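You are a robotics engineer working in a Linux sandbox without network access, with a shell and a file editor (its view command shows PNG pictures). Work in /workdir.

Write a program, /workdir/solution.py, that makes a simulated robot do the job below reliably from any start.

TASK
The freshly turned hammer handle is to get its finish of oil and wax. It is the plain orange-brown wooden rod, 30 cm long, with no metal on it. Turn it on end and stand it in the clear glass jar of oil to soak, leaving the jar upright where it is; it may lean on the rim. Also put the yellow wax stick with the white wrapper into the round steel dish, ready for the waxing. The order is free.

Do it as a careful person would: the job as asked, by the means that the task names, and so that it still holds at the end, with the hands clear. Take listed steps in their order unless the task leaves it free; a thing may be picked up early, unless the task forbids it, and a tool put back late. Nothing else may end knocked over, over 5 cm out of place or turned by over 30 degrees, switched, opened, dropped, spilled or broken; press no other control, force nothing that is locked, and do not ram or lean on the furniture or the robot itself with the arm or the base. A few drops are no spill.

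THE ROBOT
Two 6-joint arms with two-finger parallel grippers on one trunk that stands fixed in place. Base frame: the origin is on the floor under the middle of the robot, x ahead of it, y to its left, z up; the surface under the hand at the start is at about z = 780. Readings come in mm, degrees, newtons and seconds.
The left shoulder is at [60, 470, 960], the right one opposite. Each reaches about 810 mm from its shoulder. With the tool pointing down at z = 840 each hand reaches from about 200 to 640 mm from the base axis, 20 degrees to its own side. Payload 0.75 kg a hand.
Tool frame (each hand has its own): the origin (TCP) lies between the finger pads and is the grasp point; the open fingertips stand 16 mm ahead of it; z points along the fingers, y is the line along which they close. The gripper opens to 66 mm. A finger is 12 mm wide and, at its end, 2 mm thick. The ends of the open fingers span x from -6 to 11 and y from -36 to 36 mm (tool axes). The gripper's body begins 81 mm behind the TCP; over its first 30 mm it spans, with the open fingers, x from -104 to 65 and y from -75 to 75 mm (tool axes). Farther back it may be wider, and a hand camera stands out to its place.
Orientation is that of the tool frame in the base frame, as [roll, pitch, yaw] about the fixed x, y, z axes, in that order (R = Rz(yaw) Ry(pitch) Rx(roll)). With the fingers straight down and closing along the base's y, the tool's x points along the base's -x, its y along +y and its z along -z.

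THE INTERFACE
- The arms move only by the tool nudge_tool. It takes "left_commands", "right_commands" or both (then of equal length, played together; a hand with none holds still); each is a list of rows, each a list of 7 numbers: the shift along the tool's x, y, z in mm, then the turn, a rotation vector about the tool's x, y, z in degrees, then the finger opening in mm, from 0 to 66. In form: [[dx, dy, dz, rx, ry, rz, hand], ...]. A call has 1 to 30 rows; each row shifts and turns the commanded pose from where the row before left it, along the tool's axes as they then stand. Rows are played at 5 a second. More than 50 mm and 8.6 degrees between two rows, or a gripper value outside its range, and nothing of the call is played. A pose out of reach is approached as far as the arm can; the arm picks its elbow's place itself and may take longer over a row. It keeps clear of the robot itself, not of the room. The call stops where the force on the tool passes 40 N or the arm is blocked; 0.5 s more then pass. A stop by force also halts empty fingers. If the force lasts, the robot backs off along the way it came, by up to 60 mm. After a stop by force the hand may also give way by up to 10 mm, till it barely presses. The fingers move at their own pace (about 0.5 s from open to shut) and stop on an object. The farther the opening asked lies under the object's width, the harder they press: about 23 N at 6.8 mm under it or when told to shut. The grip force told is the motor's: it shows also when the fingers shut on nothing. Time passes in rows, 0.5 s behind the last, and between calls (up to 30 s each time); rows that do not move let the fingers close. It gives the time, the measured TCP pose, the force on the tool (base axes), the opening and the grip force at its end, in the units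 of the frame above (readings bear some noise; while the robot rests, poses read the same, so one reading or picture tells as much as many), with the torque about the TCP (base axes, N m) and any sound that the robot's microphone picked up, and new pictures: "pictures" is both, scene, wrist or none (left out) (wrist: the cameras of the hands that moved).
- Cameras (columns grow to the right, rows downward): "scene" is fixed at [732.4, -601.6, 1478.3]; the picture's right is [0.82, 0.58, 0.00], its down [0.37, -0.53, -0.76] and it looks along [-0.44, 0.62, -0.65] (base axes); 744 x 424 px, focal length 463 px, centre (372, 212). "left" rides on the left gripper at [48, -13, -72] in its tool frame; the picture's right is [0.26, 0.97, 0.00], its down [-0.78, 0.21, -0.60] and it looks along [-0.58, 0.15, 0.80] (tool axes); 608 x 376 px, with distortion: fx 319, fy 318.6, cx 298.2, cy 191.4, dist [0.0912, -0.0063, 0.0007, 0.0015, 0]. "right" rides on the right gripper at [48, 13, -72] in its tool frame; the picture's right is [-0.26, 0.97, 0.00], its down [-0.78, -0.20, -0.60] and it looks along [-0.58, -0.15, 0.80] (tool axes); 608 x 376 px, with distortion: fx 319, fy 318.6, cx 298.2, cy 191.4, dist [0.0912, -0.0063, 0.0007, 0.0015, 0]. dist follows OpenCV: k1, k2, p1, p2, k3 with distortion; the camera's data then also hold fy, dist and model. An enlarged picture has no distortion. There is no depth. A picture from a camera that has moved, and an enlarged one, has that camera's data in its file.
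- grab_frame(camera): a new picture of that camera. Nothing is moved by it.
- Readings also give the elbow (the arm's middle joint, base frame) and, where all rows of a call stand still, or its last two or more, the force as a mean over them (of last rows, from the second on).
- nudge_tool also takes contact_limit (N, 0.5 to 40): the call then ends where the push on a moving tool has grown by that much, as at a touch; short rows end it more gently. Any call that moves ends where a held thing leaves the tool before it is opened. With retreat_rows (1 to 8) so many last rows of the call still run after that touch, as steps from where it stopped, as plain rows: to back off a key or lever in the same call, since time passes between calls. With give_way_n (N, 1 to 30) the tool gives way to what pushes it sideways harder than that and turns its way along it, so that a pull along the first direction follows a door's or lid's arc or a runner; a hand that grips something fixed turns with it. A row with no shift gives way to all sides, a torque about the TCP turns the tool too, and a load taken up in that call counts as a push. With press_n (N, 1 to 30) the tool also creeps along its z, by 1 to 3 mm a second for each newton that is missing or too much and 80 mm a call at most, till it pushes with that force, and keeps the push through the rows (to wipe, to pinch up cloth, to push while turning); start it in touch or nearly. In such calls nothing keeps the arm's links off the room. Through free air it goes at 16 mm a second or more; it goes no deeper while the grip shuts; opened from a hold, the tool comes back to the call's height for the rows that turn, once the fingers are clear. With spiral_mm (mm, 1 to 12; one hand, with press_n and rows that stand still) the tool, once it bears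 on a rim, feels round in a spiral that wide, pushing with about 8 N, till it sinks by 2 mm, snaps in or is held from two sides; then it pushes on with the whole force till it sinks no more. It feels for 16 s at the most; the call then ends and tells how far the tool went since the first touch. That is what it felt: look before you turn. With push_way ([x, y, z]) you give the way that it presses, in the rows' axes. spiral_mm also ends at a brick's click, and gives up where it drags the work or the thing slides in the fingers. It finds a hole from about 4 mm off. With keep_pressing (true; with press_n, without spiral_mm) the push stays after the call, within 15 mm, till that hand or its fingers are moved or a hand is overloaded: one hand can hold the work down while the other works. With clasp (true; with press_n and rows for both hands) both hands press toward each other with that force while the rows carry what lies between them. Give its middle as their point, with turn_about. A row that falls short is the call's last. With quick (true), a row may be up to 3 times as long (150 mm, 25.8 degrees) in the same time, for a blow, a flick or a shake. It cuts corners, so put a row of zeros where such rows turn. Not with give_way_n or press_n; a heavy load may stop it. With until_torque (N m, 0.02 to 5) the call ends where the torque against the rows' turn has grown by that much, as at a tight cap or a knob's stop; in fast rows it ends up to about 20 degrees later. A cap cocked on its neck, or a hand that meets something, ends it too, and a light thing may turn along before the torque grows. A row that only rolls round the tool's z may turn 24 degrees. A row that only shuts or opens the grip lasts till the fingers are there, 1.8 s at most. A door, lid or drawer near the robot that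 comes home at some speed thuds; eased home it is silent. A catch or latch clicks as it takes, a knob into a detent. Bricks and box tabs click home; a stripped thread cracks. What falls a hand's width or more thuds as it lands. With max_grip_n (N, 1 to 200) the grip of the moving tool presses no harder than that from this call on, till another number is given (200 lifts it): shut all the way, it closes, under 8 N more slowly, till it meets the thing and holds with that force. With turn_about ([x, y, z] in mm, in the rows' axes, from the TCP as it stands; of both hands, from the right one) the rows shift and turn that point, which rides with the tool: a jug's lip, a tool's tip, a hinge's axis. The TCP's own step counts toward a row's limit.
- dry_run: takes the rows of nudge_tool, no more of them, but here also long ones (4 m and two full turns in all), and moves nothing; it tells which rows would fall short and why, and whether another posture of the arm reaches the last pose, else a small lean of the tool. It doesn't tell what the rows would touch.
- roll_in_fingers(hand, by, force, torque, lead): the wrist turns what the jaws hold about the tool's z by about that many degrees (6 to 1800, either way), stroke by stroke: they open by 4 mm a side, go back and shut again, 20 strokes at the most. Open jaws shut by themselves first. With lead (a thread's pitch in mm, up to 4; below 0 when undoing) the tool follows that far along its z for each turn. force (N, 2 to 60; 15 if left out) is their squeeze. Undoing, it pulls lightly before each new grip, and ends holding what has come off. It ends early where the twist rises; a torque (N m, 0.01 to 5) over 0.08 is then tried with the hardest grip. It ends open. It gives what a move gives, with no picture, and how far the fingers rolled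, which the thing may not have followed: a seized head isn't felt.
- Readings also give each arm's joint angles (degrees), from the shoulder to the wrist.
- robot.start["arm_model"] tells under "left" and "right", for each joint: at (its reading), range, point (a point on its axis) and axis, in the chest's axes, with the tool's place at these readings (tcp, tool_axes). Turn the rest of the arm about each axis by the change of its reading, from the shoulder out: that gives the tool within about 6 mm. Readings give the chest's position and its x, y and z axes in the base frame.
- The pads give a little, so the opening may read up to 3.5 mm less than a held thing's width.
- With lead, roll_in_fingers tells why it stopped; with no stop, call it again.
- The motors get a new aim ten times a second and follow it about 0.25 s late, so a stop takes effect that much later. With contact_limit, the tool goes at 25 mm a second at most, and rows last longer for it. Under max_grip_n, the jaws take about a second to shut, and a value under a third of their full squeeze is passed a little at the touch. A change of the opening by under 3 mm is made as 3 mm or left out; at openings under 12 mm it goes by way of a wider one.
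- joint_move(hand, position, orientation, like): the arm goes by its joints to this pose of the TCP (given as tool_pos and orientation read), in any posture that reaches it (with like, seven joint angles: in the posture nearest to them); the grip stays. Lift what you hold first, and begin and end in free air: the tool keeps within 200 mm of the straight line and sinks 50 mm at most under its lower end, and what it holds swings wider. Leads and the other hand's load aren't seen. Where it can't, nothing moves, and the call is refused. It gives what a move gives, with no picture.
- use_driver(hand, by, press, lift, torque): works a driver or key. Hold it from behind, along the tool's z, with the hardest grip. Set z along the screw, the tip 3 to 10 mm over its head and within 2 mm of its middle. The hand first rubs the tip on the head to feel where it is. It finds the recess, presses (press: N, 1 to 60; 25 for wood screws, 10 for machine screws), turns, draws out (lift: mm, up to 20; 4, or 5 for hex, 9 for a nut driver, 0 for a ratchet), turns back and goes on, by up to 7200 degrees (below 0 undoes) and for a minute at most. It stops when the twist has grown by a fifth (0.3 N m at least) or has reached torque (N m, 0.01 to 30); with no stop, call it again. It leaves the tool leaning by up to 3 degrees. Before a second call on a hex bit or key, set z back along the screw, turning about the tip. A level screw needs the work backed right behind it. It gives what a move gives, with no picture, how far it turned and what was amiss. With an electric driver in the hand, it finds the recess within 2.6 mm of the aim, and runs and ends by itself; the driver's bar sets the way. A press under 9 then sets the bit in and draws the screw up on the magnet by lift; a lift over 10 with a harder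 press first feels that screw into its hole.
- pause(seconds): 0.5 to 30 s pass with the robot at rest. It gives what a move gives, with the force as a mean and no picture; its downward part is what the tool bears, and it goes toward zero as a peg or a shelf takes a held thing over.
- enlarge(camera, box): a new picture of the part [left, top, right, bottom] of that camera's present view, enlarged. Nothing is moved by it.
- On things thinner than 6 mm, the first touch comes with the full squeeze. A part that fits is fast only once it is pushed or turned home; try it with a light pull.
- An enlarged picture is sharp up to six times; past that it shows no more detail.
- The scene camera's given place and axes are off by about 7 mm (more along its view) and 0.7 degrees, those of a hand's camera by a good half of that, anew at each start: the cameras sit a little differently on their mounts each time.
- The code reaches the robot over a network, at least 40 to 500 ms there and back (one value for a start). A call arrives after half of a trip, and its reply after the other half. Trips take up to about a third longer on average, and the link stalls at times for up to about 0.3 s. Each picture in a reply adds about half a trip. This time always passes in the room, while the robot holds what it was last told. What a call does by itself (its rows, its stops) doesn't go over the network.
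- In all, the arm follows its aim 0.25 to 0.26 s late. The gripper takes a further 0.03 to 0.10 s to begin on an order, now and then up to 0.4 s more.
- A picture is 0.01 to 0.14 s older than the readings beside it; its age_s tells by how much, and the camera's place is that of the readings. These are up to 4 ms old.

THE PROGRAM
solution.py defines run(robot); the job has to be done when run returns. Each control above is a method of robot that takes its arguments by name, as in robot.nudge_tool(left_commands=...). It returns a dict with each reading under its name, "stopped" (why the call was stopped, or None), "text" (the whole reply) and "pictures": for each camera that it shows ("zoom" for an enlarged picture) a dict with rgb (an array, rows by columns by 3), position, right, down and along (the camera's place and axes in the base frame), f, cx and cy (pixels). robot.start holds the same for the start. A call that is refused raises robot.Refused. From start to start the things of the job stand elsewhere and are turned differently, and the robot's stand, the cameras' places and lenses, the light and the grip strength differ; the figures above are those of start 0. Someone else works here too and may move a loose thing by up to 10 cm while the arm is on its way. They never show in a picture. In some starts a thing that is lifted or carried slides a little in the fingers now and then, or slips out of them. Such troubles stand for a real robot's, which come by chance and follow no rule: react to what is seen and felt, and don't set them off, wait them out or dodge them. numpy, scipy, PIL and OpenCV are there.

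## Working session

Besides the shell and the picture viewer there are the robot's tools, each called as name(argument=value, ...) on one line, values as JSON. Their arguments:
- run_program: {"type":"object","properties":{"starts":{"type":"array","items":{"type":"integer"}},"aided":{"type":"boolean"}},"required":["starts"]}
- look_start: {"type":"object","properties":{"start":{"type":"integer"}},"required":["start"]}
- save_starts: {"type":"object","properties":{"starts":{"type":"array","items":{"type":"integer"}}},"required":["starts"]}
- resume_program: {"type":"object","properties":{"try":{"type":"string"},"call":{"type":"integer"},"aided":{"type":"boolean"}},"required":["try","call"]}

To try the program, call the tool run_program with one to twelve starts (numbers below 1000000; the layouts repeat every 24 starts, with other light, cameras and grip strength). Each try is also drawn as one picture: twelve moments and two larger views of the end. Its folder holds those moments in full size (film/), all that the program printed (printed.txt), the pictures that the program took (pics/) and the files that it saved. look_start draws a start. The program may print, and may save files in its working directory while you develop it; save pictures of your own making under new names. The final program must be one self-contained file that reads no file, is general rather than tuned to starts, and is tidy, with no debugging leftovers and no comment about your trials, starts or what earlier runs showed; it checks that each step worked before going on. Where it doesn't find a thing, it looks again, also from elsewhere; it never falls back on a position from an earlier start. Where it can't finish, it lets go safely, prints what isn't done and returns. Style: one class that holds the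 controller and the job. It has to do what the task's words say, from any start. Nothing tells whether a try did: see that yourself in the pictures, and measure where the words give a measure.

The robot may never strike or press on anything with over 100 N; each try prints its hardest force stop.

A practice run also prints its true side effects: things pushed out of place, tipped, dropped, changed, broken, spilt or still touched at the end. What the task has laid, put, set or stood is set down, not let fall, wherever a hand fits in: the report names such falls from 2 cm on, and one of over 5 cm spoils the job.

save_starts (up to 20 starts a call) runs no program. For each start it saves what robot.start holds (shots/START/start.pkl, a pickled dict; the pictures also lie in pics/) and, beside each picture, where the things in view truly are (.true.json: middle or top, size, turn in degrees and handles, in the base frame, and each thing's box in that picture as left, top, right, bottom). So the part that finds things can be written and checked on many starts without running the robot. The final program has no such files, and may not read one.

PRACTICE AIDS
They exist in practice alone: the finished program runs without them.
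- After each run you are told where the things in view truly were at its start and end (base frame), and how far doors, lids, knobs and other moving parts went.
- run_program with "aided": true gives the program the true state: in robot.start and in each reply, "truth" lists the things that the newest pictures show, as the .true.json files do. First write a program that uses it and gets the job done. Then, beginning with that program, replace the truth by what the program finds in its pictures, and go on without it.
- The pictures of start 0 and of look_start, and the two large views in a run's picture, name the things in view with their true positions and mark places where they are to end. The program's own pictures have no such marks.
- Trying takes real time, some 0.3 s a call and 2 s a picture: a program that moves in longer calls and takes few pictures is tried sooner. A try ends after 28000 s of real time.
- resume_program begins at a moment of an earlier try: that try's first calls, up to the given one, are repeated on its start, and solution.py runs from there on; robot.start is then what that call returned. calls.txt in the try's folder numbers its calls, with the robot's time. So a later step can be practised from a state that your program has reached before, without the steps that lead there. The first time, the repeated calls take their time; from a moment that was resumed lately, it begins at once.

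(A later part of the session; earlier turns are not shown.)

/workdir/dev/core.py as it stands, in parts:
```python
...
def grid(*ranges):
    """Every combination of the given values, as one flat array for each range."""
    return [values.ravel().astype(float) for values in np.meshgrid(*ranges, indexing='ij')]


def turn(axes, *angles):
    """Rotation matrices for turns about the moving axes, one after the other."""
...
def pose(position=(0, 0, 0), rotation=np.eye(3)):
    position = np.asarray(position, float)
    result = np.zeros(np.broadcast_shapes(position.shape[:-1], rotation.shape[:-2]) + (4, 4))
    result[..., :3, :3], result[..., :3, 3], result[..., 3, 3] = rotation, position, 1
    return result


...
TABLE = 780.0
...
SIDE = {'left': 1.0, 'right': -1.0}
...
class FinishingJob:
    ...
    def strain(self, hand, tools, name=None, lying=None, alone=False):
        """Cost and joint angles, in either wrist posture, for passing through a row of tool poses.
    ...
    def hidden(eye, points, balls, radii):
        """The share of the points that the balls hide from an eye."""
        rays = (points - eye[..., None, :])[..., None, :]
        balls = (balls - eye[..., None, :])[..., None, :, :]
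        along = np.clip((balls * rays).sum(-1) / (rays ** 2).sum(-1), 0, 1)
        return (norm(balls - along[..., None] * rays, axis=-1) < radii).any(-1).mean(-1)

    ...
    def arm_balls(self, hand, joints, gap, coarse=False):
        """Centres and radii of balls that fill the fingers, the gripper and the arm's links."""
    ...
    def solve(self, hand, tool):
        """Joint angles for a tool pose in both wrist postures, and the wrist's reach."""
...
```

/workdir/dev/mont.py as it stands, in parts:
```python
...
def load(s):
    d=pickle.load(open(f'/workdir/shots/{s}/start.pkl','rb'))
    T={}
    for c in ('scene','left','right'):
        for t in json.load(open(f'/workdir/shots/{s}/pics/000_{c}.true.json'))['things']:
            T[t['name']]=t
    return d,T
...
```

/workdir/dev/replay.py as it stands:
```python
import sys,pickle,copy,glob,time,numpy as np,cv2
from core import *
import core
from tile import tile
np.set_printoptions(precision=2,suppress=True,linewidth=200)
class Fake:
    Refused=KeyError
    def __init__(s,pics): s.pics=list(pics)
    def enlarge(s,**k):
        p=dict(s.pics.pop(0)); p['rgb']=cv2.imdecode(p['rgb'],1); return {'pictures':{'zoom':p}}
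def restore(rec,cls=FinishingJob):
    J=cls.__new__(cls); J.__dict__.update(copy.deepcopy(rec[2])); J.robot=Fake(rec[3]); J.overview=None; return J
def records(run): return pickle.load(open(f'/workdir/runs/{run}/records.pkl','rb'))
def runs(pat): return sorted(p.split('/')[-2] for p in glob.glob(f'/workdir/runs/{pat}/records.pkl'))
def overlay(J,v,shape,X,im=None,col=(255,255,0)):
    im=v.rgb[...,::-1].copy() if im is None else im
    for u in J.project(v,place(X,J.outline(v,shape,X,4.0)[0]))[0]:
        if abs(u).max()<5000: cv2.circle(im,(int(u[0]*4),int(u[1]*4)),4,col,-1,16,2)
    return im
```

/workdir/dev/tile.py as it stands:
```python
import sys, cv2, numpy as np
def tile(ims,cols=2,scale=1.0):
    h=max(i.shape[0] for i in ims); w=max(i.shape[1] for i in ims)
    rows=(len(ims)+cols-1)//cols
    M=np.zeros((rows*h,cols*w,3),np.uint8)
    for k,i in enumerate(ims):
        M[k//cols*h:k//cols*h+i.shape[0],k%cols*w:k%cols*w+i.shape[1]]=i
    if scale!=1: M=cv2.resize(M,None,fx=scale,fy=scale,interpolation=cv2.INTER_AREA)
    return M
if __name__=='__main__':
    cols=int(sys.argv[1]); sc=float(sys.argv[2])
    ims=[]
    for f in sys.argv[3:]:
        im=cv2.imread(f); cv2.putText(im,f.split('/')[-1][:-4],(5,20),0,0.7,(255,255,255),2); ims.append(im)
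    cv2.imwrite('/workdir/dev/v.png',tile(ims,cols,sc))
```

run_program(starts=[339,133,164,341,342,343,344,345,346,347,348,349])

```text
start 339: the program ran to its end; ended at 133 s after 114 calls; force stops 0; side effects: none; picture: runs/038_start339/film.png
truly, at the start (base frame, mm): hammer handle middle [393.0, -170.0, 796.0], turned 0.0 degrees; jar of finishing oil middle [577.0, 80.0, 835.0], turned -138.0 degrees; wax stick middle [584.0, -53.0, 791.0], turned 49.0 degrees; steel oil dish middle [330.0, 113.0, 803.0], turned -9.0 degrees; centre punch middle [517.0, -228.0, 786.0], turned -86.0 degrees
truly, at the end (base frame, mm): hammer handle middle [573.0, 79.0, 934.0], turned 62.0 degrees; jar of finishing oil middle [577.0, 80.0, 835.0], turned -138.0 degrees; wax stick middle [334.0, 119.0, 816.0], turned -120.0 degrees; steel oil dish middle [330.0, 113.0, 803.0], turned -8.0 degrees; coarse sanding block middle [530.0, -440.0, 795.0], turned -94.0 degrees; centre punch middle [517.0, -228.0, 786.0], turned -86.0 degrees
truly, parts that move: caliper leg turns from 0 (shut) to 45 (open) degrees: 0 at the start, 0 to 0 on the way, 0 at the end; banjo lock lever turns from 0 (shut) to 50 (open) degrees: -0 at the start, -0 to -0 on the way, -0 at the end; tool rest lock lever turns from 0 (shut) to 90 (open) degrees: 0 at the start, 0 to 0 on the way, 0 at the end
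Done: the wax is in the dish.
Done: the handle is in the jar.

start 133: the program ran to its end; ended at 211 s after 161 calls; force stops 0; side effects: none; picture: runs/038_start133/film.png
truly, at the start (base frame, mm): hammer handle middle [393.0, -270.0, 796.0], turned 0.0 degrees; jar of finishing oil middle [630.0, -21.0, 835.0], turned 161.0 degrees; wax stick middle [606.0, -133.0, 791.0], turned 48.0 degrees; steel oil dish middle [452.0, 104.0, 803.0], turned 118.0 degrees; centre punch middle [517.0, -328.0, 786.0], turned -86.0 degrees
truly, at the end (base frame, mm): hammer handle middle [636.0, 3.0, 934.0], turned 38.0 degrees; jar of finishing oil middle [630.0, -21.0, 835.0], turned 160.0 degrees; wax stick middle [457.0, 98.0, 817.0], turned 126.0 degrees; steel oil dish middle [452.0, 104.0, 803.0], turned 118.0 degrees; centre punch middle [517.0, -328.0, 786.0], turned -86.0 degrees; coarse sanding block middle [530.0, -540.0, 795.0], turned -94.0 degrees
truly, parts that move: caliper leg turns from 0 (shut) to 45 (open) degrees: 0 at the start, 0 to 0 on the way, 0 at the end; banjo lock lever turns from 0 (shut) to 50 (open) degrees: -0 at the start, -0 to -0 on the way, -0 at the end; tool rest lock lever turns from 0 (shut) to 90 (open) degrees: 0 at the start, 0 to 0 on the way, 0 at the end; tool rest turns from -25 (shut) to 25 (open) degrees: 0 at the start, 0 to 0 on the way, 0 at the end; tool rest post slides from -24 (shut) to 25 (open) mm: -0 at the start, -0 to -0 on the way, -0 at the end
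Done: the wax is in the dish.
Done: the handle is in the jar.

start 164: the program ran to its end; ended at 246 s after 173 calls; force stops 0; side effects: none; picture: runs/038_start164/film.png
truly, at the start (base frame, mm): hammer handle middle [393.0, -120.0, 796.0], turned 0.0 degrees; jar of finishing oil middle [593.0, 148.0, 835.0], turned -46.0 degrees; wax stick middle [573.0, -20.0, 791.0], turned 66.0 degrees; steel oil dish middle [366.0, 170.0, 803.0], turned 110.0 degrees; centre punch middle [517.0, -178.0, 786.0], turned -86.0 degrees; caliper leg middle [596.0, -161.0, 784.0], turned to 0.0 degrees (shut 0.0, open 45.0)
truly, at the end (base frame, mm): hammer handle middle [602.0, 146.0, 934.0], turned -10.0 degrees; jar of finishing oil middle [593.0, 148.0, 835.0], turned -46.0 degrees; wax stick middle [362.0, 182.0, 816.0], turned 75.0 degrees; steel oil dish middle [360.0, 175.0, 803.0], turned 117.0 degrees; coarse sanding block middle [530.0, -390.0, 795.0], turned -94.0 degrees
truly, parts that move: caliper leg turns from 0 (shut) to 45 (open) degrees: 0 at the start, 0 to 0 on the way, 0 at the end
Done: the wax is in the dish.
Done: the handle is in the jar.

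start 341: the program ran to its end; ended at 349 s after 340 calls; force stops 0; side effects: none; picture: runs/038_start341/film.png
truly, at the start (base frame, mm): hammer handle middle [393.0, -170.0, 796.0], turned 0.0 degrees; jar of finishing oil middle [539.0, 87.0, 835.0], turned -160.0 degrees; wax stick middle [543.0, -73.0, 791.0], turned -80.0 degrees; steel oil dish middle [450.0, 222.0, 803.0], turned 72.0 degrees; centre punch middle [517.0, -228.0, 786.0], turned -86.0 degrees; caliper leg middle [596.0, -211.0, 784.0], turned to 0.0 degrees (shut 0.0, open 45.0); outside calipers middle [645.0, -236.0, 781.0], turned -90.0 degrees
truly, at the end (base frame, mm): hammer handle middle [538.0, 84.0, 934.0], turned 73.0 degrees; jar of finishing oil middle [539.0, 87.0, 835.0], turned -160.0 degrees; wax stick middle [444.0, 208.0, 817.0], turned -136.0 degrees; steel oil dish middle [434.0, 208.0, 803.0], turned 69.0 degrees; coarse sanding block middle [530.0, -440.0, 795.0], turned -94.0 degrees
truly, parts that move: caliper leg turns from 0 (shut) to 45 (open) degrees: 0 at the start, 0 to 0 on the way, 0 at the end; left bench drawer slides from 0 (shut) to 340 (open) mm: 0 at the start, 0 to 0 on the way, 0 at the end; banjo lock lever turns from 0 (shut) to 50 (open) degrees: -0 at the start, -0 to -0 on the way, -0 at the end; tool rest lock lever turns from 0 (shut) to 90 (open) degrees: 0 at the start, 0 to 0 on the way, 0 at the end
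Setback: the dish was moved
Done: the wax is in the dish.
Done: the handle is in the jar.

start 342: the program ran to its end; ended at 154 s after 112 calls; force stops 0; side effects: none; picture: runs/038_start342/film.png
truly, at the start (base frame, mm): hammer handle middle [443.0, -120.0, 796.0], turned 0.0 degrees; jar of finishing oil middle [547.0, 140.0, 835.0], turned -125.0 degrees; wax stick middle [554.0, 9.0, 791.0], turned -28.0 degrees; steel oil dish middle [363.0, 217.0, 803.0], turned 46.0 degrees; centre punch middle [567.0, -178.0, 786.0], turned -86.0 degrees
truly, at the end (base frame, mm): hammer handle middle [551.0, 138.0, 934.0], turned 11.0 degrees; jar of finishing oil middle [547.0, 140.0, 835.0], turned -125.0 degrees; wax stick middle [357.0, 215.0, 816.0], turned -1.0 degrees; steel oil dish middle [364.0, 217.0, 803.0], turned 46.0 degrees
truly, parts that move: caliper leg turns from 0 (shut) to 45 (open) degrees: 0 at the start, 0 to 0 on the way, 0 at the end; left bench drawer slides from 0 (shut) to 340 (open) mm: 0 at the start, 0 to 0 on the way, 0 at the end
Done: the wax is in the dish.
Done: the handle is in the jar.

start 343: the program ran to its end; ended at 130 s after 109 calls; force stops 0; side effects: none; picture: runs/038_start343/film.png
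truly, at the start (base frame, mm): hammer handle middle [393.0, -220.0, 796.0], turned 0.0 degrees; jar of finishing oil middle [568.0, -20.0, 835.0], turned 154.0 degrees; wax stick middle [531.0, -134.0, 791.0], turned -112.0 degrees; steel oil dish middle [408.0, 165.0, 803.0], turned 173.0 degrees; centre punch middle [517.0, -278.0, 786.0], turned -86.0 degrees; caliper leg middle [596.0, -261.0, 784.0], turned to 0.0 degrees (shut 0.0, open 45.0); outside calipers middle [645.0, -286.0, 781.0], turned -90.0 degrees; coarse sanding block middle [530.0, -490.0, 795.0], turned -94.0 degrees
truly, at the end (base frame, mm): hammer handle middle [566.0, -21.0, 934.0], turned 37.0 degrees; jar of finishing oil middle [568.0, -20.0, 835.0], turned 154.0 degrees; wax stick middle [396.0, 168.0, 817.0], turned -111.0 degrees; steel oil dish middle [398.0, 160.0, 803.0], turned 170.0 degrees; coarse sanding block middle [530.0, -490.0, 795.0], turned -94.0 degrees; centre punch middle [517.0, -278.0, 786.0], turned -86.0 degrees
truly, parts that move: caliper leg turns from 0 (shut) to 45 (open) degrees: 0 at the start, 0 to 0 on the way, 0 at the end; banjo lock lever turns from 0 (shut) to 50 (open) degrees: -0 at the start, -0 to -0 on the way, -0 at the end; tool rest lock lever turns from 0 (shut) to 90 (open) degrees: 0 at the start, 0 to 0 on the way, 0 at the end
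Done: the wax is in the dish.
Done: the handle is in the jar.

start 344: the program ran to its end; ended at 148 s after 119 calls; force stops 0; side effects: none; picture: runs/038_start344/film.png
truly, at the start (base frame, mm): hammer handle middle [393.0, -220.0, 796.0], turned 0.0 degrees; jar of finishing oil middle [574.0, 76.0, 835.0], turned 132.0 degrees; wax stick middle [581.0, -108.0, 791.0], turned -27.0 degrees; steel oil dish middle [301.0, 169.0, 803.0], turned -1.0 degrees; centre punch middle [517.0, -278.0, 786.0], turned -86.0 degrees
truly, at the end (base frame, mm): hammer handle middle [573.0, 75.0, 934.0], turned 45.0 degrees; jar of finishing oil middle [574.0, 76.0, 835.0], turned 132.0 degrees; wax stick middle [300.0, 174.0, 816.0], turned -91.0 degrees; steel oil dish middle [301.0, 169.0, 803.0], turned -1.0 degrees; coarse sanding block middle [530.0, -490.0, 795.0], turned -94.0 degrees; centre punch middle [517.0, -278.0, 786.0], turned -86.0 degrees
truly, parts that move: caliper leg turns from 0 (shut) to 45 (open) degrees: 0 at the start, 0 to 0 on the way, 0 at the end; banjo lock lever turns from 0 (shut) to 50 (open) degrees: -0 at the start, -0 to -0 on the way, -0 at the end; tool rest lock lever turns from 0 (shut) to 90 (open) degrees: 0 at the start, 0 to 0 on the way, 0 at the end
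Done: the wax is in the dish.
Done: the handle is in the jar.

start 345: the program ran to its end; ended at 173 s after 151 calls; force stops 1, the hardest at 40 N; side effects: none; picture: runs/038_start345/film.png
truly, at the start (base frame, mm): hammer handle middle [443.0, -170.0, 796.0], turned 0.0 degrees; jar of finishing oil middle [627.0, 145.0, 835.0], turned -152.0 degrees; wax stick middle [582.0, -45.0, 791.0], turned 177.0 degrees; steel oil dish middle [330.0, 55.0, 803.0], turned -12.0 degrees; centre punch middle [567.0, -228.0, 786.0], turned -86.0 degrees
truly, at the end (base frame, mm): hammer handle middle [656.0, 132.0, 928.0], turned 10.0 degrees; jar of finishing oil middle [627.0, 145.0, 835.0], turned -152.0 degrees; wax stick middle [330.0, 60.0, 816.0], turned 97.0 degrees; steel oil dish middle [330.0, 55.0, 803.0], turned -12.0 degrees
truly, parts that move: caliper leg turns from 0 (shut) to 45 (open) degrees: 0 at the start, 0 to 0 on the way, 0 at the end; left bench drawer slides from 0 (shut) to 340 (open) mm: 0 at the start, 0 to 0 on the way, 0 at the end; tool rest lock lever turns from 0 (shut) to 90 (open) degrees: 0 at the start, 0 to 0 on the way, 0 at the end
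Setback: the left arm was stopped: stopped (left hand): the force on the tool passed its limit at 40 N (the readings are from after the stop); the commanded pose is now the measured one
Done: the wax is in the dish.
Done: the handle is in the jar.

start 346: the program ran to its end; ended at 221 s after 195 calls; force stops 0; side effects: none; picture: runs/038_start346/film.png
truly, at the start (base frame, mm): hammer handle middle [393.0, -170.0, 796.0], turned 0.0 degrees; jar of finishing oil middle [492.0, 182.0, 835.0], turned -155.0 degrees; wax stick middle [578.0, -69.0, 791.0], turned 66.0 degrees; steel oil dish middle [354.0, 194.0, 803.0], turned -128.0 degrees; centre punch middle [517.0, -228.0, 786.0], turned -86.0 degrees; caliper leg middle [596.0, -211.0, 784.0], turned to 0.0 degrees (shut 0.0, open 45.0)
truly, at the end (base frame, mm): hammer handle middle [506.0, 152.0, 927.0], turned -48.0 degrees; jar of finishing oil middle [492.0, 182.0, 835.0], turned -154.0 degrees; wax stick middle [349.0, 178.0, 819.0], turned 47.0 degrees; steel oil dish middle [354.0, 194.0, 803.0], turned -128.0 degrees; coarse sanding block middle [530.0, -440.0, 795.0], turned -94.0 degrees
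truly, parts that move: caliper leg turns from 0 (shut) to 45 (open) degrees: 0 at the start, 0 to 0 on the way, 0 at the end
Done: the wax is in the dish.
Done: the handle is in the jar.

start 347: the program ran to its end; ended at 125 s after 113 calls; force stops 0; side effects: none; picture: runs/038_start347/film.png
truly, at the start (base frame, mm): hammer handle middle [393.0, -170.0, 796.0], turned 0.0 degrees; jar of finishing oil middle [585.0, 51.0, 835.0], turned 84.0 degrees; wax stick middle [484.0, -107.0, 791.0], turned 5.0 degrees; steel oil dish middle [425.0, 112.0, 803.0], turned 55.0 degrees; centre punch middle [517.0, -228.0, 786.0], turned -86.0 degrees; caliper leg middle [596.0, -211.0, 784.0], turned to 0.0 degrees (shut 0.0, open 45.0)
truly, at the end (base frame, mm): hammer handle middle [582.0, 50.0, 934.0], turned 39.0 degrees; jar of finishing oil middle [585.0, 51.0, 835.0], turned 84.0 degrees; wax stick middle [431.0, 117.0, 816.0], turned 44.0 degrees; steel oil dish middle [425.0, 112.0, 803.0], turned 55.0 degrees; coarse sanding block middle [530.0, -440.0, 795.0], turned -94.0 degrees
truly, parts that move: caliper leg turns from 0 (shut) to 45 (open) degrees: 0 at the start, 0 to 0 on the way, 0 at the end; tool rest lock lever turns from 0 (shut) to 90 (open) degrees: 0 at the start, 0 to 0 on the way, 0 at the end; banjo lock lever turns from 0 (shut) to 50 (open) degrees: -0 at the start, -0 to -0 on the way, -0 at the end
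Done: the wax is in the dish.
Done: the handle is in the jar.

start 348: the program ran to its end; ended at 214 s after 157 calls; force stops 0; side effects: none; picture: runs/038_start348/film.png
truly, at the start (base frame, mm): hammer handle middle [393.0, -170.0, 796.0], turned 0.0 degrees; jar of finishing oil middle [513.0, 13.0, 835.0], turned 101.0 degrees; wax stick middle [640.0, -104.0, 791.0], turned 7.0 degrees; steel oil dish middle [382.0, 209.0, 803.0], turned -28.0 degrees; centre punch middle [517.0, -228.0, 786.0], turned -86.0 degrees; caliper leg middle [596.0, -211.0, 784.0], turned to 0.0 degrees (shut 0.0, open 45.0)
truly, at the end (base frame, mm): hammer handle middle [512.0, 12.0, 934.0], turned 30.0 degrees; jar of finishing oil middle [513.0, 13.0, 835.0], turned 100.0 degrees; wax stick middle [367.0, 200.0, 819.0], turned 0.0 degrees; steel oil dish middle [382.0, 209.0, 803.0], turned -28.0 degrees; coarse sanding block middle [530.0, -440.0, 795.0], turned -94.0 degrees
truly, parts that move: caliper leg turns from 0 (shut) to 45 (open) degrees: 0 at the start, 0 to 0 on the way, 0 at the end; banjo lock lever turns from 0 (shut) to 50 (open) degrees: -0 at the start, -0 to -0 on the way, -0 at the end
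Done: the wax is in the dish.
Done: the handle is in the jar.

start 349: the program ran to its end; ended at 126 s after 117 calls; force stops 0; side effects: none; picture: runs/038_start349/film.png
truly, at the start (base frame, mm): hammer handle middle [393.0, -270.0, 796.0], turned 0.0 degrees; jar of finishing oil middle [630.0, -21.0, 835.0], turned 161.0 degrees; wax stick middle [606.0, -133.0, 791.0], turned 48.0 degrees; steel oil dish middle [452.0, 104.0, 803.0], turned 118.0 degrees; centre punch middle [517.0, -328.0, 786.0], turned -86.0 degrees; caliper leg middle [596.0, -311.0, 784.0], turned to 0.0 degrees (shut 0.0, open 45.0)
truly, at the end (base frame, mm): hammer handle middle [603.0, -24.0, 931.0], turned 35.0 degrees; jar of finishing oil middle [633.0, -17.0, 835.0], turned 173.0 degrees; wax stick middle [456.0, 117.0, 818.0], turned 80.0 degrees; steel oil dish middle [452.0, 104.0, 803.0], turned 118.0 degrees; centre punch middle [517.0, -328.0, 786.0], turned -86.0 degrees; coarse sanding block middle [530.0, -540.0, 795.0], turned -94.0 degrees
truly, parts that move: caliper leg turns from 0 (shut) to 45 (open) degrees: 0 at the start, 0 to 0 on the way, 0 at the end; tool rest lock lever turns from 0 (shut) to 90 (open) degrees: 0 at the start, 0 to 0 on the way, 0 at the end; tool rest turns from -25 (shut) to 25 (open) degrees: -0 at the start, -0 to -0 on the way, -0 at the end; tool rest post slides from -24 (shut) to 25 (open) mm: -0 at the start, -0 to -0 on the way, -0 at the end; banjo lock lever turns from 0 (shut) to 50 (open) degrees: -0 at the start, -0 to -0 on the way, -0 at the end
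Done: the wax is in the dish.
Done: the handle is in the jar.
```

```bash
cd /workdir/runs && sed -n '/^PUT/,/^GRASP handle/p' 038_start341/log.txt | cut -c1-210 | grep -v '^      at' | head -120
```

```text
PUT
[11] #31 refresh() -> False: s:h 0.99/0.89 s:h 0.69/0.83
SPOT True 2.1
LAY [340.  40.] [-50.  -86.6]
   #32 swing r [58.8 38.3 66.8  3.4 51.4 -9.5] -> [-0.1  0.8  0.1 -0.1  0.1 -0.3] at [368.1  48.6 888.2] gap 25.5 t 37.9
   #33 swing r [61.4 39.8 69.8  0.5 52.9 -1.9] -> [-0.2 -0.7 -0.1  0.4 -0.2 -0.4] at [342.7  42.9 869.8] gap 25.5 t 38.9
SET DOWN
   #34 push r [ -2.   -1.9 -28. ] [-0.  0.  0.] got [ -2.2  -2.3 -17.7] [ 0.3 -0.6 -0.1] F [-0.3 -0.4  4.4] gap 25.5 z 852.1
   #35 push r [ -0.  -0. -20.] [0. 0. 0.] got [ -0.2  -0.2 -19.8] [ 0.1 -0.   0. ] F [2.4 3.1 5. ] gap 25.5 z 832.3
   #36 push r [ -0.   -0.  -17.6] [0. 0. 0.] got [  0.1  -0.2 -17. ] [-0.1  0.  -0. ] F [1.6 2.8 4.7] gap 25.2 z 815.3
   #37 push r [-0. -0. -7.] [0. 0. 0.] got [ 0.2  0.5 -5.9] [ 0.2 -0.2 -0. ] F [4.  6.3 7.9] gap 25.2 z 809.4
   #38 push r [-0. -0. -7.] [0. 0. 0.] got [-0.4  2.3 -2. ] [ 0.4 -0.2  0.1] F [ 0.7  2.5 11.6] gap 24.4 z 807.4
   #39 push r [0. 0. 9.] [0. 0. 0.] got [-0.3 -0.3 -0.2] [-0.1  0.   0.1] F [ 0.5 -0.2  1.8] gap 24.1 z 807.2
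   #40 fingers r 44 -> 44.1 0.1
   #41 push r [ 0.  0. 70.] [0. 0. 0.] got [-2.7 -4.7 44. ] [-2.5  1.3  0.1] F [-0.4 -0.5 -9.1] gap 44.1 z 850.3
   #42 push r [ 2.7  4.7 26. ] [ 2.5 -1.3 -0.1] got [ 2.8  5.  24.8] [ 2.2 -1.2 -0. ] F [ 0.3  1.9 -7.8] gap 44.1 z 875.1
   #43 swing r [ 24.8 -26.9 108.4   0.8 100.8  -3. ] -> [ 0.1 -0.9 -0.1 -0.1 -0.2  0.1] at [ 249.1 -380.6 1103.6] gap 44.1 t 55.4
   #55 fingers l 66.0 -> 66.1 0.1
   #56 swing l [ 41.6  -1.8 102.5   5.8  66.1 -18.7] -> [-0.1 -2.2  0.6 -0.4  0.5  0.4] at [ 331.9  206.1 1020. ] gap 66.1 t 61.7
[12] #57 find('dish', None) -> None: s:d 0.00/0.00 s:d 0.40/0.29 s:d 0.19/0.48 s:d 0.12/0.66 s:d 0.22/0.10 s:d 0.00/0.00 s:d 0.38/0.27 s:d 0.20/0.48 s:d 0.12/0.65 s:d 0.20/0.27 l:d 0.94/0.66
   #63 swing l [ 24.9 -26.1 107.    0.9  99.8   1.7] -> [ 0.2 -0.7 -0.1  0.2 -0.4 -0.3] at [ 248.4  379.3 1103.3] gap 66.1 t 66.8
   #69 fingers l 66.0 -> 66.1 0.2
   #70 swing l [ 41.6  -1.8 102.5   5.8  66.1 -18.7] -> [ 0.  -2.2  0.7 -0.5  0.3  0.4] at [ 331.8  205.9 1019.6] gap 66.1 t 71.9
[13] #73 find('wax', None) -> None: s:w 0.48/0.59 s:w 0.25/0.77 s:w 0.39/0.56 s:w 0.27/0.27 s:w 0.22/1.00 s:w 0.26/1.00 s:w 0.32/0.44 s:w 0.15/0.20 s:w 0.00/0.00 s:w 0.00/0.00 s:w 0.00/0.00 s:w 0.44/0.59 s:w 0.
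[14] #74 find('jar', None) -> None: s:j 0.84/0.89
[15] #76 find('handle', None) -> None: s:h 0.99/0.93 s:h 0.74/0.91 s:h 0.11/0.80 s:h 0.17/0.73
GRASP wax left at -13 tilt 10 lean 0 x1.0 flip 0 1.6s
   #77 fingers l 44 -> 44.1 0.1
   #78 swing l [ 51.7  26.1  80.6  10.6  63.7 110.2] -> [-0.1 -2.   0.8 -0.2  0.1 -0.1] at [343.3  59.  932.4] gap 44.1 t 81.3
[16] #80 refresh() -> False: s:j 0.83/0.88 s:h 0.99/0.89 s:h 0.74/0.89
   #81 push l [ -2.2   0.2 -57.3] [4.6 4.  0.1] got [ -1.7  -1.1 -56.5] [4.4 4.1 0.2] F [-10.1  12.2   0.2] gap 44.1 z 875.9
[17] #82 look({'wax': 41}, ['left'], True) -> True: l:w 0.98/0.74 l:d 0.67/0.30 l:d 0.16/0.62 l:d 0.33/0.37 l:j 0.03/0.01 l:j 0.01/0.00 l:j 0.02/0.01 l:h 0.00/0.08
      bias l [-4.3  3.8 -5.6] [-0.8 -1.7  1.5] r [-0.9  5.   1. ] [-0.9  2.4  1. ]
   #83 push l [  1.9   8.7 -38.6] [-0.8  0.5 -1.2] got [  2.2   5.6 -34.7] [-1.3  0.1 -1.4] F [ 1.  -3.4  6. ] gap 44.1 z 839.0
   #84 push l [-0.3  3.1  0. ] [0. 0. 0.] got [-0.8  3.  -3.4] [0.2 0.2 0. ] F [ 3.4 -4.1  4. ] gap 44.1 z 835.6
[18] #85 look({'wax': 41}, ['left'], True) -> True: l:w 1.00/0.68 l:d 0.27/0.12 l:j 0.00/0.00 l:h 0.00/0.00
      bias l [-4.3  4.  -4.1] [-0.5 -1.9  1.6] r [-0.9  5.   1. ] [-0.9  2.4  1. ]
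   #86 push l [ -4.9 -10.5 -39. ] [0. 0. 0.] got [ -3.4  -8.1 -36.5] [-0.2 -0.1  0.2] F [0.3 0.3 5.4] gap 44.1 z 800.6
   #87 push l [-1.5 -2.4 -2.5] [ 0.  0. -0.] got [-2.2 -1.1 -3.8] [ 0.1  0.  -0.2] F [-1.9  4.3  5.3] gap 44.1 z 796.8
   #88 fingers l 0 -> 24.1 28.3
   #89 push l [ 1.1 -0.8 58.5] [0.4 0.6 0.1] got [-3.4  2.5 34.1] [2.2 2.3 0.1] F [ 1.6 -2.  -9. ] gap 24.1 z 830.7
   #90 push l [ 4.5 -3.3 24.4] [-1.8 -1.7  0. ] got [ 4.9 -4.6 23.7] [-1.5 -1.6  0.2] F [ 0.3 -2.2 -8.9] gap 24.1 z 854.4
PUT
[19] #92 refresh() -> False: s:j 0.82/0.81 s:h 0.99/0.87 s:h 0.74/0.88
   #93 fingers r 66.0 -> 66.1 0.1
   #94 swing r [ 87.5  23.9  79.  -37.2  56.9  66. ] -> [-0.1 -2.   0.9  0.3  0.3 -0.3] at [ 184.6   69.3 1002. ] gap 66.1 t 101.2
[20] #96 look({'dish': 18}, ['scene', 'right'], False) -> True: s:d 0.75/0.50 r:d 0.60/0.78 r:d 0.39/0.62 r:d 0.35/0.52
      bias l [-4.3  4.  -4.1] [-0.5 -1.9  1.6] r [-0.5 -0.3 -7.3] [-0.7  0.8  3.7]
      held [12.1 -0.   7.9] axis [98.5 -0.  17.4] rel [-118.5 -184.8   71. ] dir [-49.5 -86.9  -0.2]
   #97 swing l [ 38.3  24.6  82.7 -14.3  70.  105. ] -> [ 0.1  0.7 -0.3  0.7  0.1 -0.1] at [457.4 212.3 916. ] gap 24.1 t 104.2
   #98 swing l [ 39.4  26.7  84.3 -22.9  72.9 108.5] -> [-0.2 -1.5 -0.1  0.5 -0.3 -0.1] at [460.  237.9 916.1] gap 24.1 t 105.2
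[21] #101 look({'wax': 60, 'dish': 18}, ['scene', 'right', 'left'], False) -> True: s:w 1.00/0.41 s:d 0.70/0.89 r:w 1.00/0.41 r:d 0.72/1.00 l:w 0.84/0.38 l:d 0.36/0.19 l:d 0.10/0.26 l:d 0.07/0.36
      bias l [-0.4  1.8 -3.9] [-1.9 -0.7  0.8] r [-8.6 -8.8 -2.5] [-1.1  0.7  3.6]
      held [ 8.7 -0.   5.3] axis [96.8 -0.  25.2] rel [  9.3   1.2 128.1] dir [-37.4 -71.3 -59.4]
      berth [-39.9 -69.2 -60.2] cost [0.6 0.6]
   #102 push l [-5.4  4.9  0.4] [ 1.2  1.  -1.3] got [-4.5  4.9 -2.3] [ 1.7  1.2 -0.7] F [ 6.3 -5.3  0.4] gap 24.1 z 914.0
[22] #105 look({'wax': 60, 'dish': 18}, ['scene', 'right', 'left'], False) -> True: s:w 1.00/0.40 s:d 0.72/0.89 r:w 0.99/0.40 r:d 0.73/0.93 l:w 0.88/0.40 l:d 0.36/0.17
      bias l [ 1.8  6.  -3.5] [-3.1  3.5  0.8] r [ -8.5 -11.1  -1.4] [-1.8  0.7  4.5]
      held [13.6 -0.   4.7] axis [93.6  0.  35.2] rel [  4.6   5.6 125.4] dir [-39.2 -67.  -63.1]
      berth [-39.9 -69.2 -60.2] cost [1. 1.]
   #106 push l [ -0.8   1.  -57. ] [-2.6 -0.3 -0.9] got [ -3.    0.3 -49.2] [-2.7 -0.7 -1.5] F [ 1.4 -2.8  5.7] gap 24.1 z 865.2
[23] #109 look({'wax': 24, 'dish': 18}, ['scene', 'right', 'left'], False) -> True: s:w 1.00/0.43 s:d 0.73/0.84 r:w 0.89/0.41 r:d 0.76/0.81 l:w 0.80/0.35 l:d 0.51/0.25
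      bias l [1.4 6.1 0.1] [0.5 0.9 2.2] r [ -6.1 -11.    1.3] [-1.8  1.3  3.6]
      held [12.3 -0.  10.5] axis [96.7  0.  25.5] rel [ 3.7  9.1 74. ] dir [-42.5 -71.2 -55.9]
      berth [-47.6 -67.9 -55.9] cost [0.8 0.8]
SET DOWN
   #110 push l [ -0.  -0. -20.] [0. 0. 0.] got [ -0.5   0.5 -21. ] [-0.1  0.2  0. ] F [ 0.9 -1.8  4.6] gap 24.1 z 847.8
   #111 push l [-0. -0. -7.] [0. 0. 0.] got [-0.3  0.4 -6.7] [-0.  -0.1  0.1] F [ 1.2 -0.8  5.4] gap 24.1 z 841.1
   #112 push l [-0. -0. -7.] [0. 0. 0.] got [ 0.9 -0.7 -5.1] [-0.1 -0.2 -0.2] F [-0.6 -1.5  8.4] gap 24.1 z 836.0
   #113 push l [-0. -0. -7.] [0. 0. 0.] got [ 1.8  0.5 -2.4] [-0.1 -0.5 -0.2] F [ 1.  -1.3 10.3] gap 24.1 z 833.6
   #114 push l [0.  0.  8.6] [0. 0. 0.] got [-1.5  0.9 -0.1] [0.1 0.2 0.4] F [-1.7  3.1  3.5] gap 24.1 z 833.5
   #115 fingers l 44 -> 44.1 0.1
   #116 push l [ 0.  0. 70.] [0. 0. 0.] got [-4.   3.4 50.8] [ 1.7  2.2 -0.1] F [ 1.5  0.1 -9.8] gap 44.1 z 884.5
   #117 push l [ 4.  -3.4 19.2] [-1.7 -2.2  0.1] got [ 4.1 -3.7 18.2] [-1.6 -1.9  0.1] F [ 2.8 -1.5 -7.9] gap 44.1 z 902.7
   #118 swing l [ 27.5 -28.  109.1  -0.5  98.    4.6] -> [ 0.1 -0.8 -0.3 -0.1 -0.1  0.1] at [ 249.1  380.5 1104.1] gap 44.1 t 130.9
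   #119 swing r [ 28.9 -26.6 108.3  -1.8  97.1   0.1] -> [ 0.3 -0.8 -0.2 -0.3 -0.3  0.4] at [ 249.2 -380.3 1104. ] gap 66.1 t 132.9
[24] #121 in_vessel('scene', 'wax', 0) -> False: s:w 0.00/0.00 s:w 0.00/0.00 s:w 0.00/0.00
[25] #132 find('dish', None) -> None: s:d 0.00/0.00 s:d 0.38/0.43 s:d 0.35/0.32 s:d 0.22/0.19 s:d 0.21/0.41 s:d 0.00/0.00 s:d 0.44/0.42 s:d 0.38/0.35 s:d 0.30/0.31 s:d 0.21/0.40
   #146 fingers l 66.0 -> 66.1 0.1
   #147 swing l [ 43.   -3.3 105.2   4.6  62.8 -16.3] -> [-0.  -2.2  0.6 -0.3  0.7  0.2] at [ 331.7  206.1 1019.4] gap 66.1 t 150.3
[26] #149 find('wax', None) -> None: s:w 0.00/0.00 s:w 0.00/0.00 s:w 0.43/0.60 s:w 0.15/0.62 s:w 0.22/1.00 s:w 0.26/1.00 s:w 0.24/0.61 s:w 0.08/0.69 s:w 0.23/0.89 s:w 0.07/0.78 s:w 0.06/0.48 s:w 0.22/0.53 s:w 0
[27] #150 find('jar', None) -> None: s:j 0.82/0.89
[28] #152 find('handle', None) -> None: s:h 0.99/0.93 s:h 0.74/0.92 s:h 0.10/0.83 s:h 0.16/0.75
GRASP wax left at 0 tilt -10 lean 0 x-1.0 flip 0 1.3s
   #153 fingers l 44 -> 44.1 0.1
   #154 swing l [ 35.9  23.   86.  -11.3  68.4 -77.8] -> [ 0.  -2.2  0.9  0.3 -0.4  0.2] at [451.7 230.  929.1] gap 44.1 t 157.9
[29] #157 refresh() -> False: s:j 0.82/0.98 s:h 0.99/0.93 s:h 0.72/0.92
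   #158 push l [ -1.5   3.4 -54. ] [ 4.3  5.3 -0.2] got [ -0.7   3.7 -54. ] [ 4.6  5.2 -0.3] F [-13.4   9.5  -0.2] gap 44.1 z 875.1
[30] #159 look({'wax': 41}, ['left'], True) -> True: l:w 0.54/0.85 l:d 0.00/0.00 l:d 0.00/0.00 l:d 0.00/0.00 l:j 0.02/0.14 l:j 0.04/0.29 l:j 0.04/0.21 l:h 0.00/0.20
      bias l [ -4.4   3.7 -12.4] [-0.5 -1.1  1.7] r [-0.9  5.   1. ] [-0.9  2.4  1. ]
   #160 push l [ -6.1  -6.4 -30.9] [-0. -0.  0.] got [ -3.4  -6.4 -27.5] [ 0.  -0.1  0.1] F [ 1.4 -1.6  5.9] gap 44.1 z 838.6
   #161 push l [-2.7 -0.   0. ] [-0. -0.  0.] got [-2.7  0.4 -2.8] [ 0.2  0.1 -0.1] F [ 2.8 -1.9  4.2] gap 44.1 z 835.8
[31] #162 look({'wax': 41}, ['left'], True) -> True: l:w 0.58/0.88 l:d 0.00/0.00 l:j 0.00/0.00 l:h 0.00/0.00
      bias l [ -3.5   5.1 -15.6] [ 1.  -1.4  1.9] r [-0.9  5.   1. ] [-0.9  2.4  1. ]
   #163 push l [ -1.1  -1.8 -36.4] [-0.8 -1.9 -0.1] got [ -0.8  -1.5 -33.8] [-0.8 -2.  -0. ] F [ 2.6 -1.3  5.7] gap 44.1 z 798.8
   #164 push l [-0.3 -0.3 -2.6] [-0.  0. -0.] got [-0.9 -0.6 -2.5] [-0.  -0.1 -0. ] F [ 2.  -0.6  6.4] gap 44.1 z 796.3
   #165 fingers l 0 -> 24.1 27.6
   #166 push l [ 0.1  1.  60. ] [0.4 0.3 0. ] got [-7.1  5.6 38.2] [1.9 2.4 0. ] F [ -0.1  -0.4 -10.3] gap 24.1 z 833.4
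   #167 push l [ 7.2 -4.6 21.8] [-1.5 -2.1  0. ] got [ 8.5 -5.8 21.1] [-1.3 -1.8 -0. ] F [ 4.  -3.1 -9. ] gap 24.1 z 854.5
PUT
[32] #170 refresh() -> False: s:j 0.82/0.95 s:h 0.99/0.91 s:h 0.66/0.85
   #170 fingers r 66.0 -> 66.1 0.0
   #171 swing r [53.5 -9.5 87.7 -6.5 93.1 -0.8] -> [-0.2 -2.2  0.7  0.   0.7  0.1] at [ 270.  -219.7 1140.3] gap 66.1 t 176.4
   #172 swing r [ 71.5  39.6  52.3 -10.7  49.9  14.9] -> [-0.1 -1.7  0.3  0.4  1.2 -0.4] at [ 294.7  147.3 1004.2] gap 66.1 t 178.2
[33] #174 look({'dish': 18}, ['scene', 'right'], False) -> False: s:d 0.00/0.03 r:d 0.15/0.72 r:d 0.12/0.59 r:d 0.16/1.00
      bias l [ -3.5   5.1 -15.6] [ 1.  -1.4  1.9] r [-0.9  5.   1. ] [-0.9  2.4  1. ]
      held [ 0.2 -0.   4.2] axis [-98.5   0.  -17.1] rel [ -29.7 -170.9   72.7] dir [-49.8 -86.7  -0.4]
[34] #177 find('dish', None) -> None: s:d 0.00/0.02 s:d 0.78/0.79
SETBACK RuntimeError('the dish was moved')
PUT
[35] #180 refresh() -> False: s:d 0.82/0.73 s:j 0.80/1.00 s:h 0.99/1.00 s:h 0.72/1.00
   #180 fingers r 66.0 -> 66.1 0.0
   #181 swing r [ 87.3  24.5  78.  -37.   57.1  65.6] -> [-0.3  0.7 -0.4  0.9 -0.1 -0.9] at [186.2  79.6 984.2] gap 66.1 t 183.6
[36] #183 look({'dish': 18}, ['scene', 'right'], False) -> True: s:d 0.80/0.74 r:d 0.64/0.67 r:d 0.48/0.75 r:d 0.45/0.46
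      bias l [ -3.5   5.1 -15.6] [ 1.  -1.4  1.9] r [-4.2 -2.8 -2.8] [-0.3  0.9  3.8]
      held [ 0.2 -0.   4.2] axis [-98.5   0.  -17.1] rel [-3.1 -2.1 73.8] dir [-49.8 -86.7  -0.4]
   #184 swing l [ 49.   27.   92.7 -48.6  70.8 -63. ] -> [-0.2  0.4 -0.2  0.6 -0.2 -0.2] at [455.4 231.9 891.3] gap 24.1 t 186.4
[37] #187 look({'wax': 60, 'dish': 18}, ['scene', 'right', 'left'], False) -> True: s:w 0.60/0.34 s:d 0.74/0.69 r:w 0.21/0.71 r:d 0.71/0.46 l:w 0.68/0.35 l:d 0.37/0.15 l:d 0.10/0.18 l:d 0.07/0.18
      bias l [ 3.5 17.1 -6.7] [ 1.1 -1.2  2.2] r [-3.3 -1.8 -7.5] [-0.7  0.5  3.7]
      held [10.6  0.  -5.2] axis [-95.9  -0.   28.5] rel [ 13.8  17.9 130.8] dir [-35.3 -35.8 -86.4]
```

View /workdir/runs/038_start341/film.png

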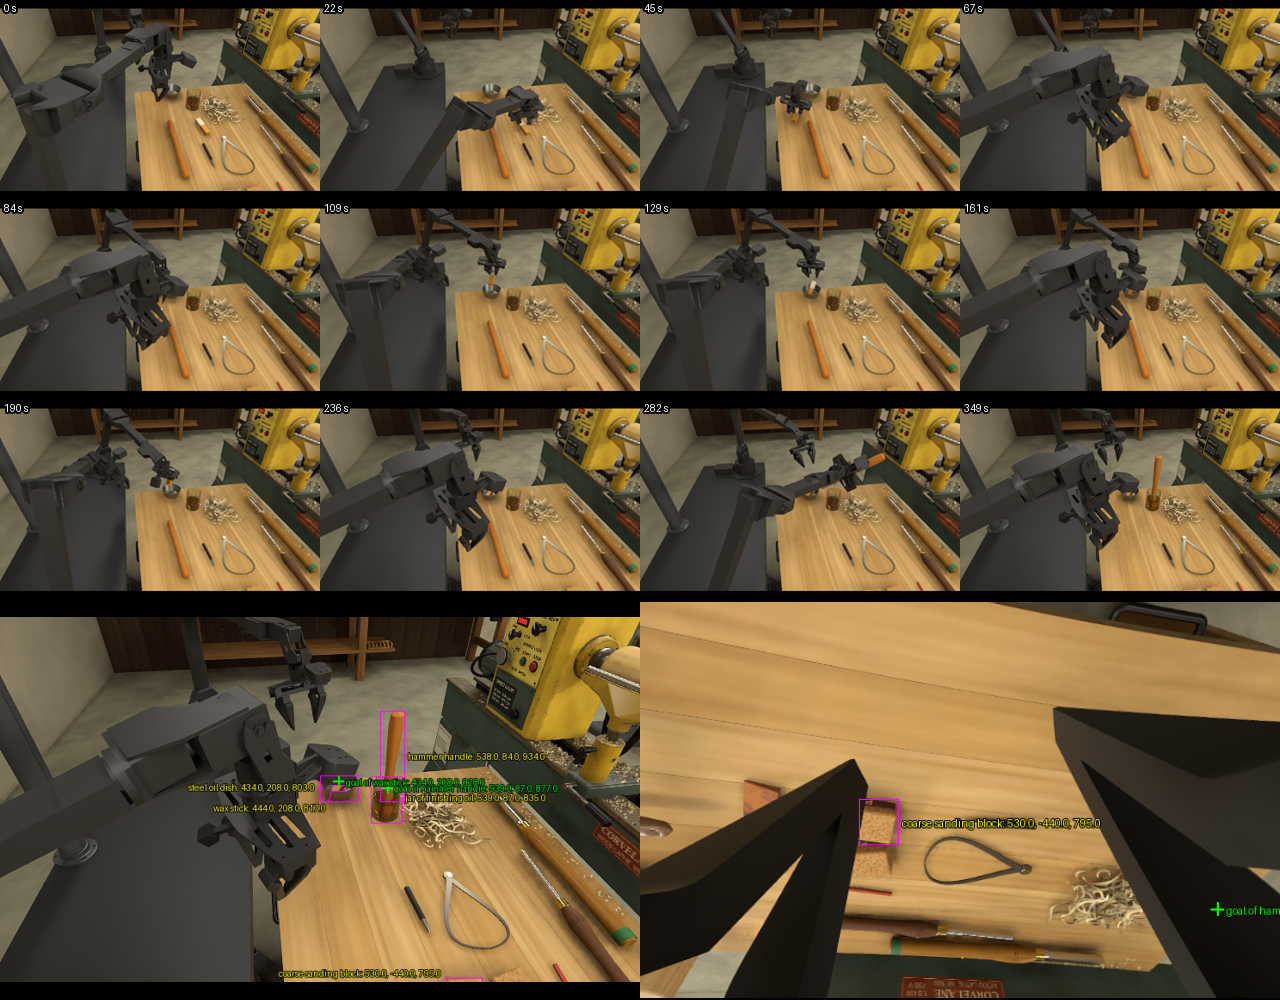

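```bash
cd /workdir/runs && grep -E '^\[(25|26|12|13)\]' -A1 038_start341/log.txt | cut -c1-700; cd ../dev; python3 - <<'E'
import glob,json,numpy as np,pickle
np.set_printoptions(precision=0,suppress=True,linewidth=200)
P=[]
for f in glob.glob('/workdir/shots/*/start.pkl'):
    s=pickle.load(open(f,'rb')); P.append(s['pictures']['scene']['position'])
P=np.array(P); print(len(P)); 
for sg in (1,-1):
    Q=P[P[:,1]*sg>0]; print(len(Q),Q.min(0),Q.max(0),np.percentile(Q,[5,50,95],axis=0))
from replay import *
print(records('038_start341')[0][2]['lens']['scene'].pose[:3,3])
E
```

```text
[12] #57 find('dish', None) -> None: s:d 0.00/0.00 s:d 0.40/0.29 s:d 0.19/0.48 s:d 0.12/0.66 s:d 0.22/0.10 s:d 0.00/0.00 s:d 0.38/0.27 s:d 0.20/0.48 s:d 0.12/0.65 s:d 0.20/0.27 l:d 0.94/0.66
      at [449.7 225.  780. ] [100.   0.   0.] False
--
[13] #73 find('wax', None) -> None: s:w 0.48/0.59 s:w 0.25/0.77 s:w 0.39/0.56 s:w 0.27/0.27 s:w 0.22/1.00 s:w 0.26/1.00 s:w 0.32/0.44 s:w 0.15/0.20 s:w 0.00/0.00 s:w 0.00/0.00 s:w 0.00/0.00 s:w 0.44/0.59 s:w 0.25/0.79 s:w 0.39/0.58 s:w 0.27/0.29 s:w 0.22/1.00 s:w 0.26/1.00 s:w 0.28/0.46 s:w 0.07/0.43 s:w 0.00/0.00 s:w 0.00/0.00 s:w 0.00/0.00 l:w 0.87/0.80 l:w 0.26/0.51 l:w 0.33/0.58 l:w 0.33/0.54 l:w 0.21/0.76
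      at [333.7  45.8 791. ] [-48.1 -87.6   0. ] False
--
[25] #132 find('dish', None) -> None: s:d 0.00/0.00 s:d 0.38/0.43 s:d 0.35/0.32 s:d 0.22/0.19 s:d 0.21/0.41 s:d 0.00/0.00 s:d 0.44/0.42 s:d 0.38/0.35 s:d 0.30/0.31 s:d 0.21/0.40
      at [477.  397.5 780. ] [100.   0.   0.] False
--
[26] #149 find('wax', None) -> None: s:w 0.00/0.00 s:w 0.00/0.00 s:w 0.43/0.60 s:w 0.15/0.62 s:w 0.22/1.00 s:w 0.26/1.00 s:w 0.24/0.61 s:w 0.08/0.69 s:w 0.23/0.89 s:w 0.07/0.78 s:w 0.06/0.48 s:w 0.22/0.53 s:w 0.29/0.45 s:w 0.00/0.00 s:w 0.00/0.00 s:w 0.47/0.60 s:w 0.12/0.61 s:w 0.22/1.00 s:w 0.26/1.00 s:w 0.25/0.59 s:w 0.08/0.69 s:w 0.33/0.24 s:w 0.02/0.29 s:w 0.07/0.54 s:w 0.22/0.52 s:w 0.34/0.41 l:w 0.90/1.00 l:w 0.20/0.97 l:w 0.00/0.00 l:w 0.00/0.00 l:w 0.00/0.00
      at [451.4 235.5 791. ] [-49.5 -86.9   0. ] False
160
63 [ 458.    6. 1370.] [1166.  650. 1942.] [[ 561.   90. 1395.]
 [ 749.  380. 1585.]
 [1027.  594. 1784.]]
97 [ 210. -923. 1387.] [1315.  -34. 1941.] [[ 552. -716. 1415.]
 [ 819. -465. 1540.]
 [1066.  -94. 1830.]]
[ 240.7 -679.9 1440.9]
```

```bash
cd /workdir/dev && cat > t_park.py <<'E'
from replay import *
import collections
np.set_printoptions(precision=2,suppress=True,linewidth=200)
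J=restore(records('038_start341')[0])
eyes=[]
for f in glob.glob('/workdir/shots/*/start.pkl'): eyes.append((f.split('/')[-2],np.array(pickle.load(open(f,'rb'))['pictures']['scene']['position'])))
import json
for f in glob.glob('/workdir/runs/03*/pics/000_scene.json'): eyes.append((f.split('/')[-3],np.array(json.load(open(f))['position'])))
print(len(eyes))
x,y,z=grid((250,190,130),(380,280,480),(1100,1000))
bench=np.transpose(grid(range(260,680,30),range(-420,300,30),[TABLE+20]))
for hand in SIDE:
    tools=pose(np.c_[x,y*SIDE[hand],z],turn('ZY',-25*SIDE[hand],180))
    joints=J.solve(hand,tools)[0][0]; b,r=J.arm_balls(hand,joints,66)
    if hand=='left': print(np.c_[x,y,z,joints,J.strain(hand,tools[:,None],alone=True)[0][0]].round(0))
    H=np.array([J.hidden(e,bench,b,r+10) for _,e in eyes])
    print(hand,'mean',H.mean(0),'max',H.max(0),sep='\n')
    pick=(H+0.002*np.arange(len(x))).argmin(1); print(collections.Counter(pick.tolist()),'worst',H[np.arange(len(H)),pick].max())
    for i in np.argsort(-H[:,0])[:8]: print('  ',eyes[i][0],eyes[i][1].round(),H[i,0].round(2),pick[i],H[i,pick[i]].round(2))
E
ls /workdir/runs/038_start341/pics | head -4; python3 t_park.py
```

```text
000_left.json
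000_left.png
000_right.json
000_right.png
208
[[ 250.  380. 1100.   25.  -28.  109.   -0.   99.    0.    0.]
 [ 250.  380. 1000.   25.  -27.  128.   -0.   80.    0.    0.]
 [ 250.  280. 1100.   45.  -17.  100.   -0.   97.   20.    0.]
 [ 250.  280. 1000.   45.  -16.  118.   -0.   77.   20.    0.]
 [ 250.  480. 1100.   -3.  -31.  111.    0.  100.  -28.    0.]
 [ 250.  480. 1000.   -3.  -32.  131.    0.   81.  -28.    0.]
 [ 190.  380. 1100.   35.  -37.  115.   -0.  103.   10.    0.]
 [ 190.  380. 1000.   35.  -39.  135.   -0.   84.   10.    0.]
 [ 190.  280. 1100.   56.  -24.  106.   -0.   98.   31.    0.]
 [ 190.  280. 1000.   56.  -23.  125.   -0.   79.   31.    0.]
 [ 190.  480. 1100.   -4.  -43.  118.    0.  105.  -29.    0.]
 [ 190.  480. 1000.   -4.  -45.  138.    0.   87.  -29.    0.]
 [ 130.  380. 1100.   52.  -46.  119.   -0.  107.   27.    0.]
 [ 130.  380. 1000.   52.  -49.  139.   -0.   89.   27.    0.]
 [ 130.  280. 1100.   70.  -29.  110.   -0.   99.   45.    0.]
 [ 130.  280. 1000.   70.  -29.  129.   -0.   80.   45.    0.]
 [ 130.  480. 1100.   -8.  -54.  121.    0.  112.  -33.    0.]
 [ 130.  480. 1000.   -8.  -59.  143.    0.   97.  -33.    0.]]
left
mean
[0. 0. 0. 0. 0. 0. 0. 0. 0. 0. 0. 0. 0. 0. 0. 0. 0. 0.]
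max
[0.   0.01 0.   0.01 0.   0.01 0.   0.   0.   0.   0.   0.   0.   0.   0.   0.   0.   0.  ]
Counter({0: 208}) worst 0.0
   219 [ 874. -478. 1938.] 0.0 0 0.0
   3 [ 448. -566. 1617.] 0.0 0 0.0
   256 [ 952. -543. 1871.] 0.0 0 0.0
   248 [ 933. -343. 1539.] 0.0 0 0.0
   75 [ 554.  486. 1529.] 0.0 0 0.0
   251 [ 710.  280. 1599.] 0.0 0 0.0
   64 [ 731. -819. 1806.] 0.0 0 0.0
   274 [ 712. -443. 1584.] 0.0 0 0.0
right
mean
[0.   0.   0.   0.   0.01 0.   0.   0.   0.   0.   0.   0.   0.   0.   0.   0.   0.   0.  ]
max
[0.39 0.39 0.15 0.28 0.67 0.34 0.16 0.13 0.03 0.12 0.28 0.11 0.03 0.01 0.   0.02 0.04 0.01]
Counter({0: 205, 6: 1, 14: 1, 8: 1}) worst 0.0
   247 [ 210. -710. 1462.] 0.39 14 0.0
   038_start341 [ 241. -680. 1441.] 0.35 8 0.0
   3 [ 448. -566. 1617.] 0.01 6 0.0
   219 [ 874. -478. 1938.] 0.0 0 0.0
   75 [ 554.  486. 1529.] 0.0 0 0.0
   251 [ 710.  280. 1599.] 0.0 0 0.0
   256 [ 952. -543. 1871.] 0.0 0 0.0
   248 [ 933. -343. 1539.] 0.0 0 0.0
```

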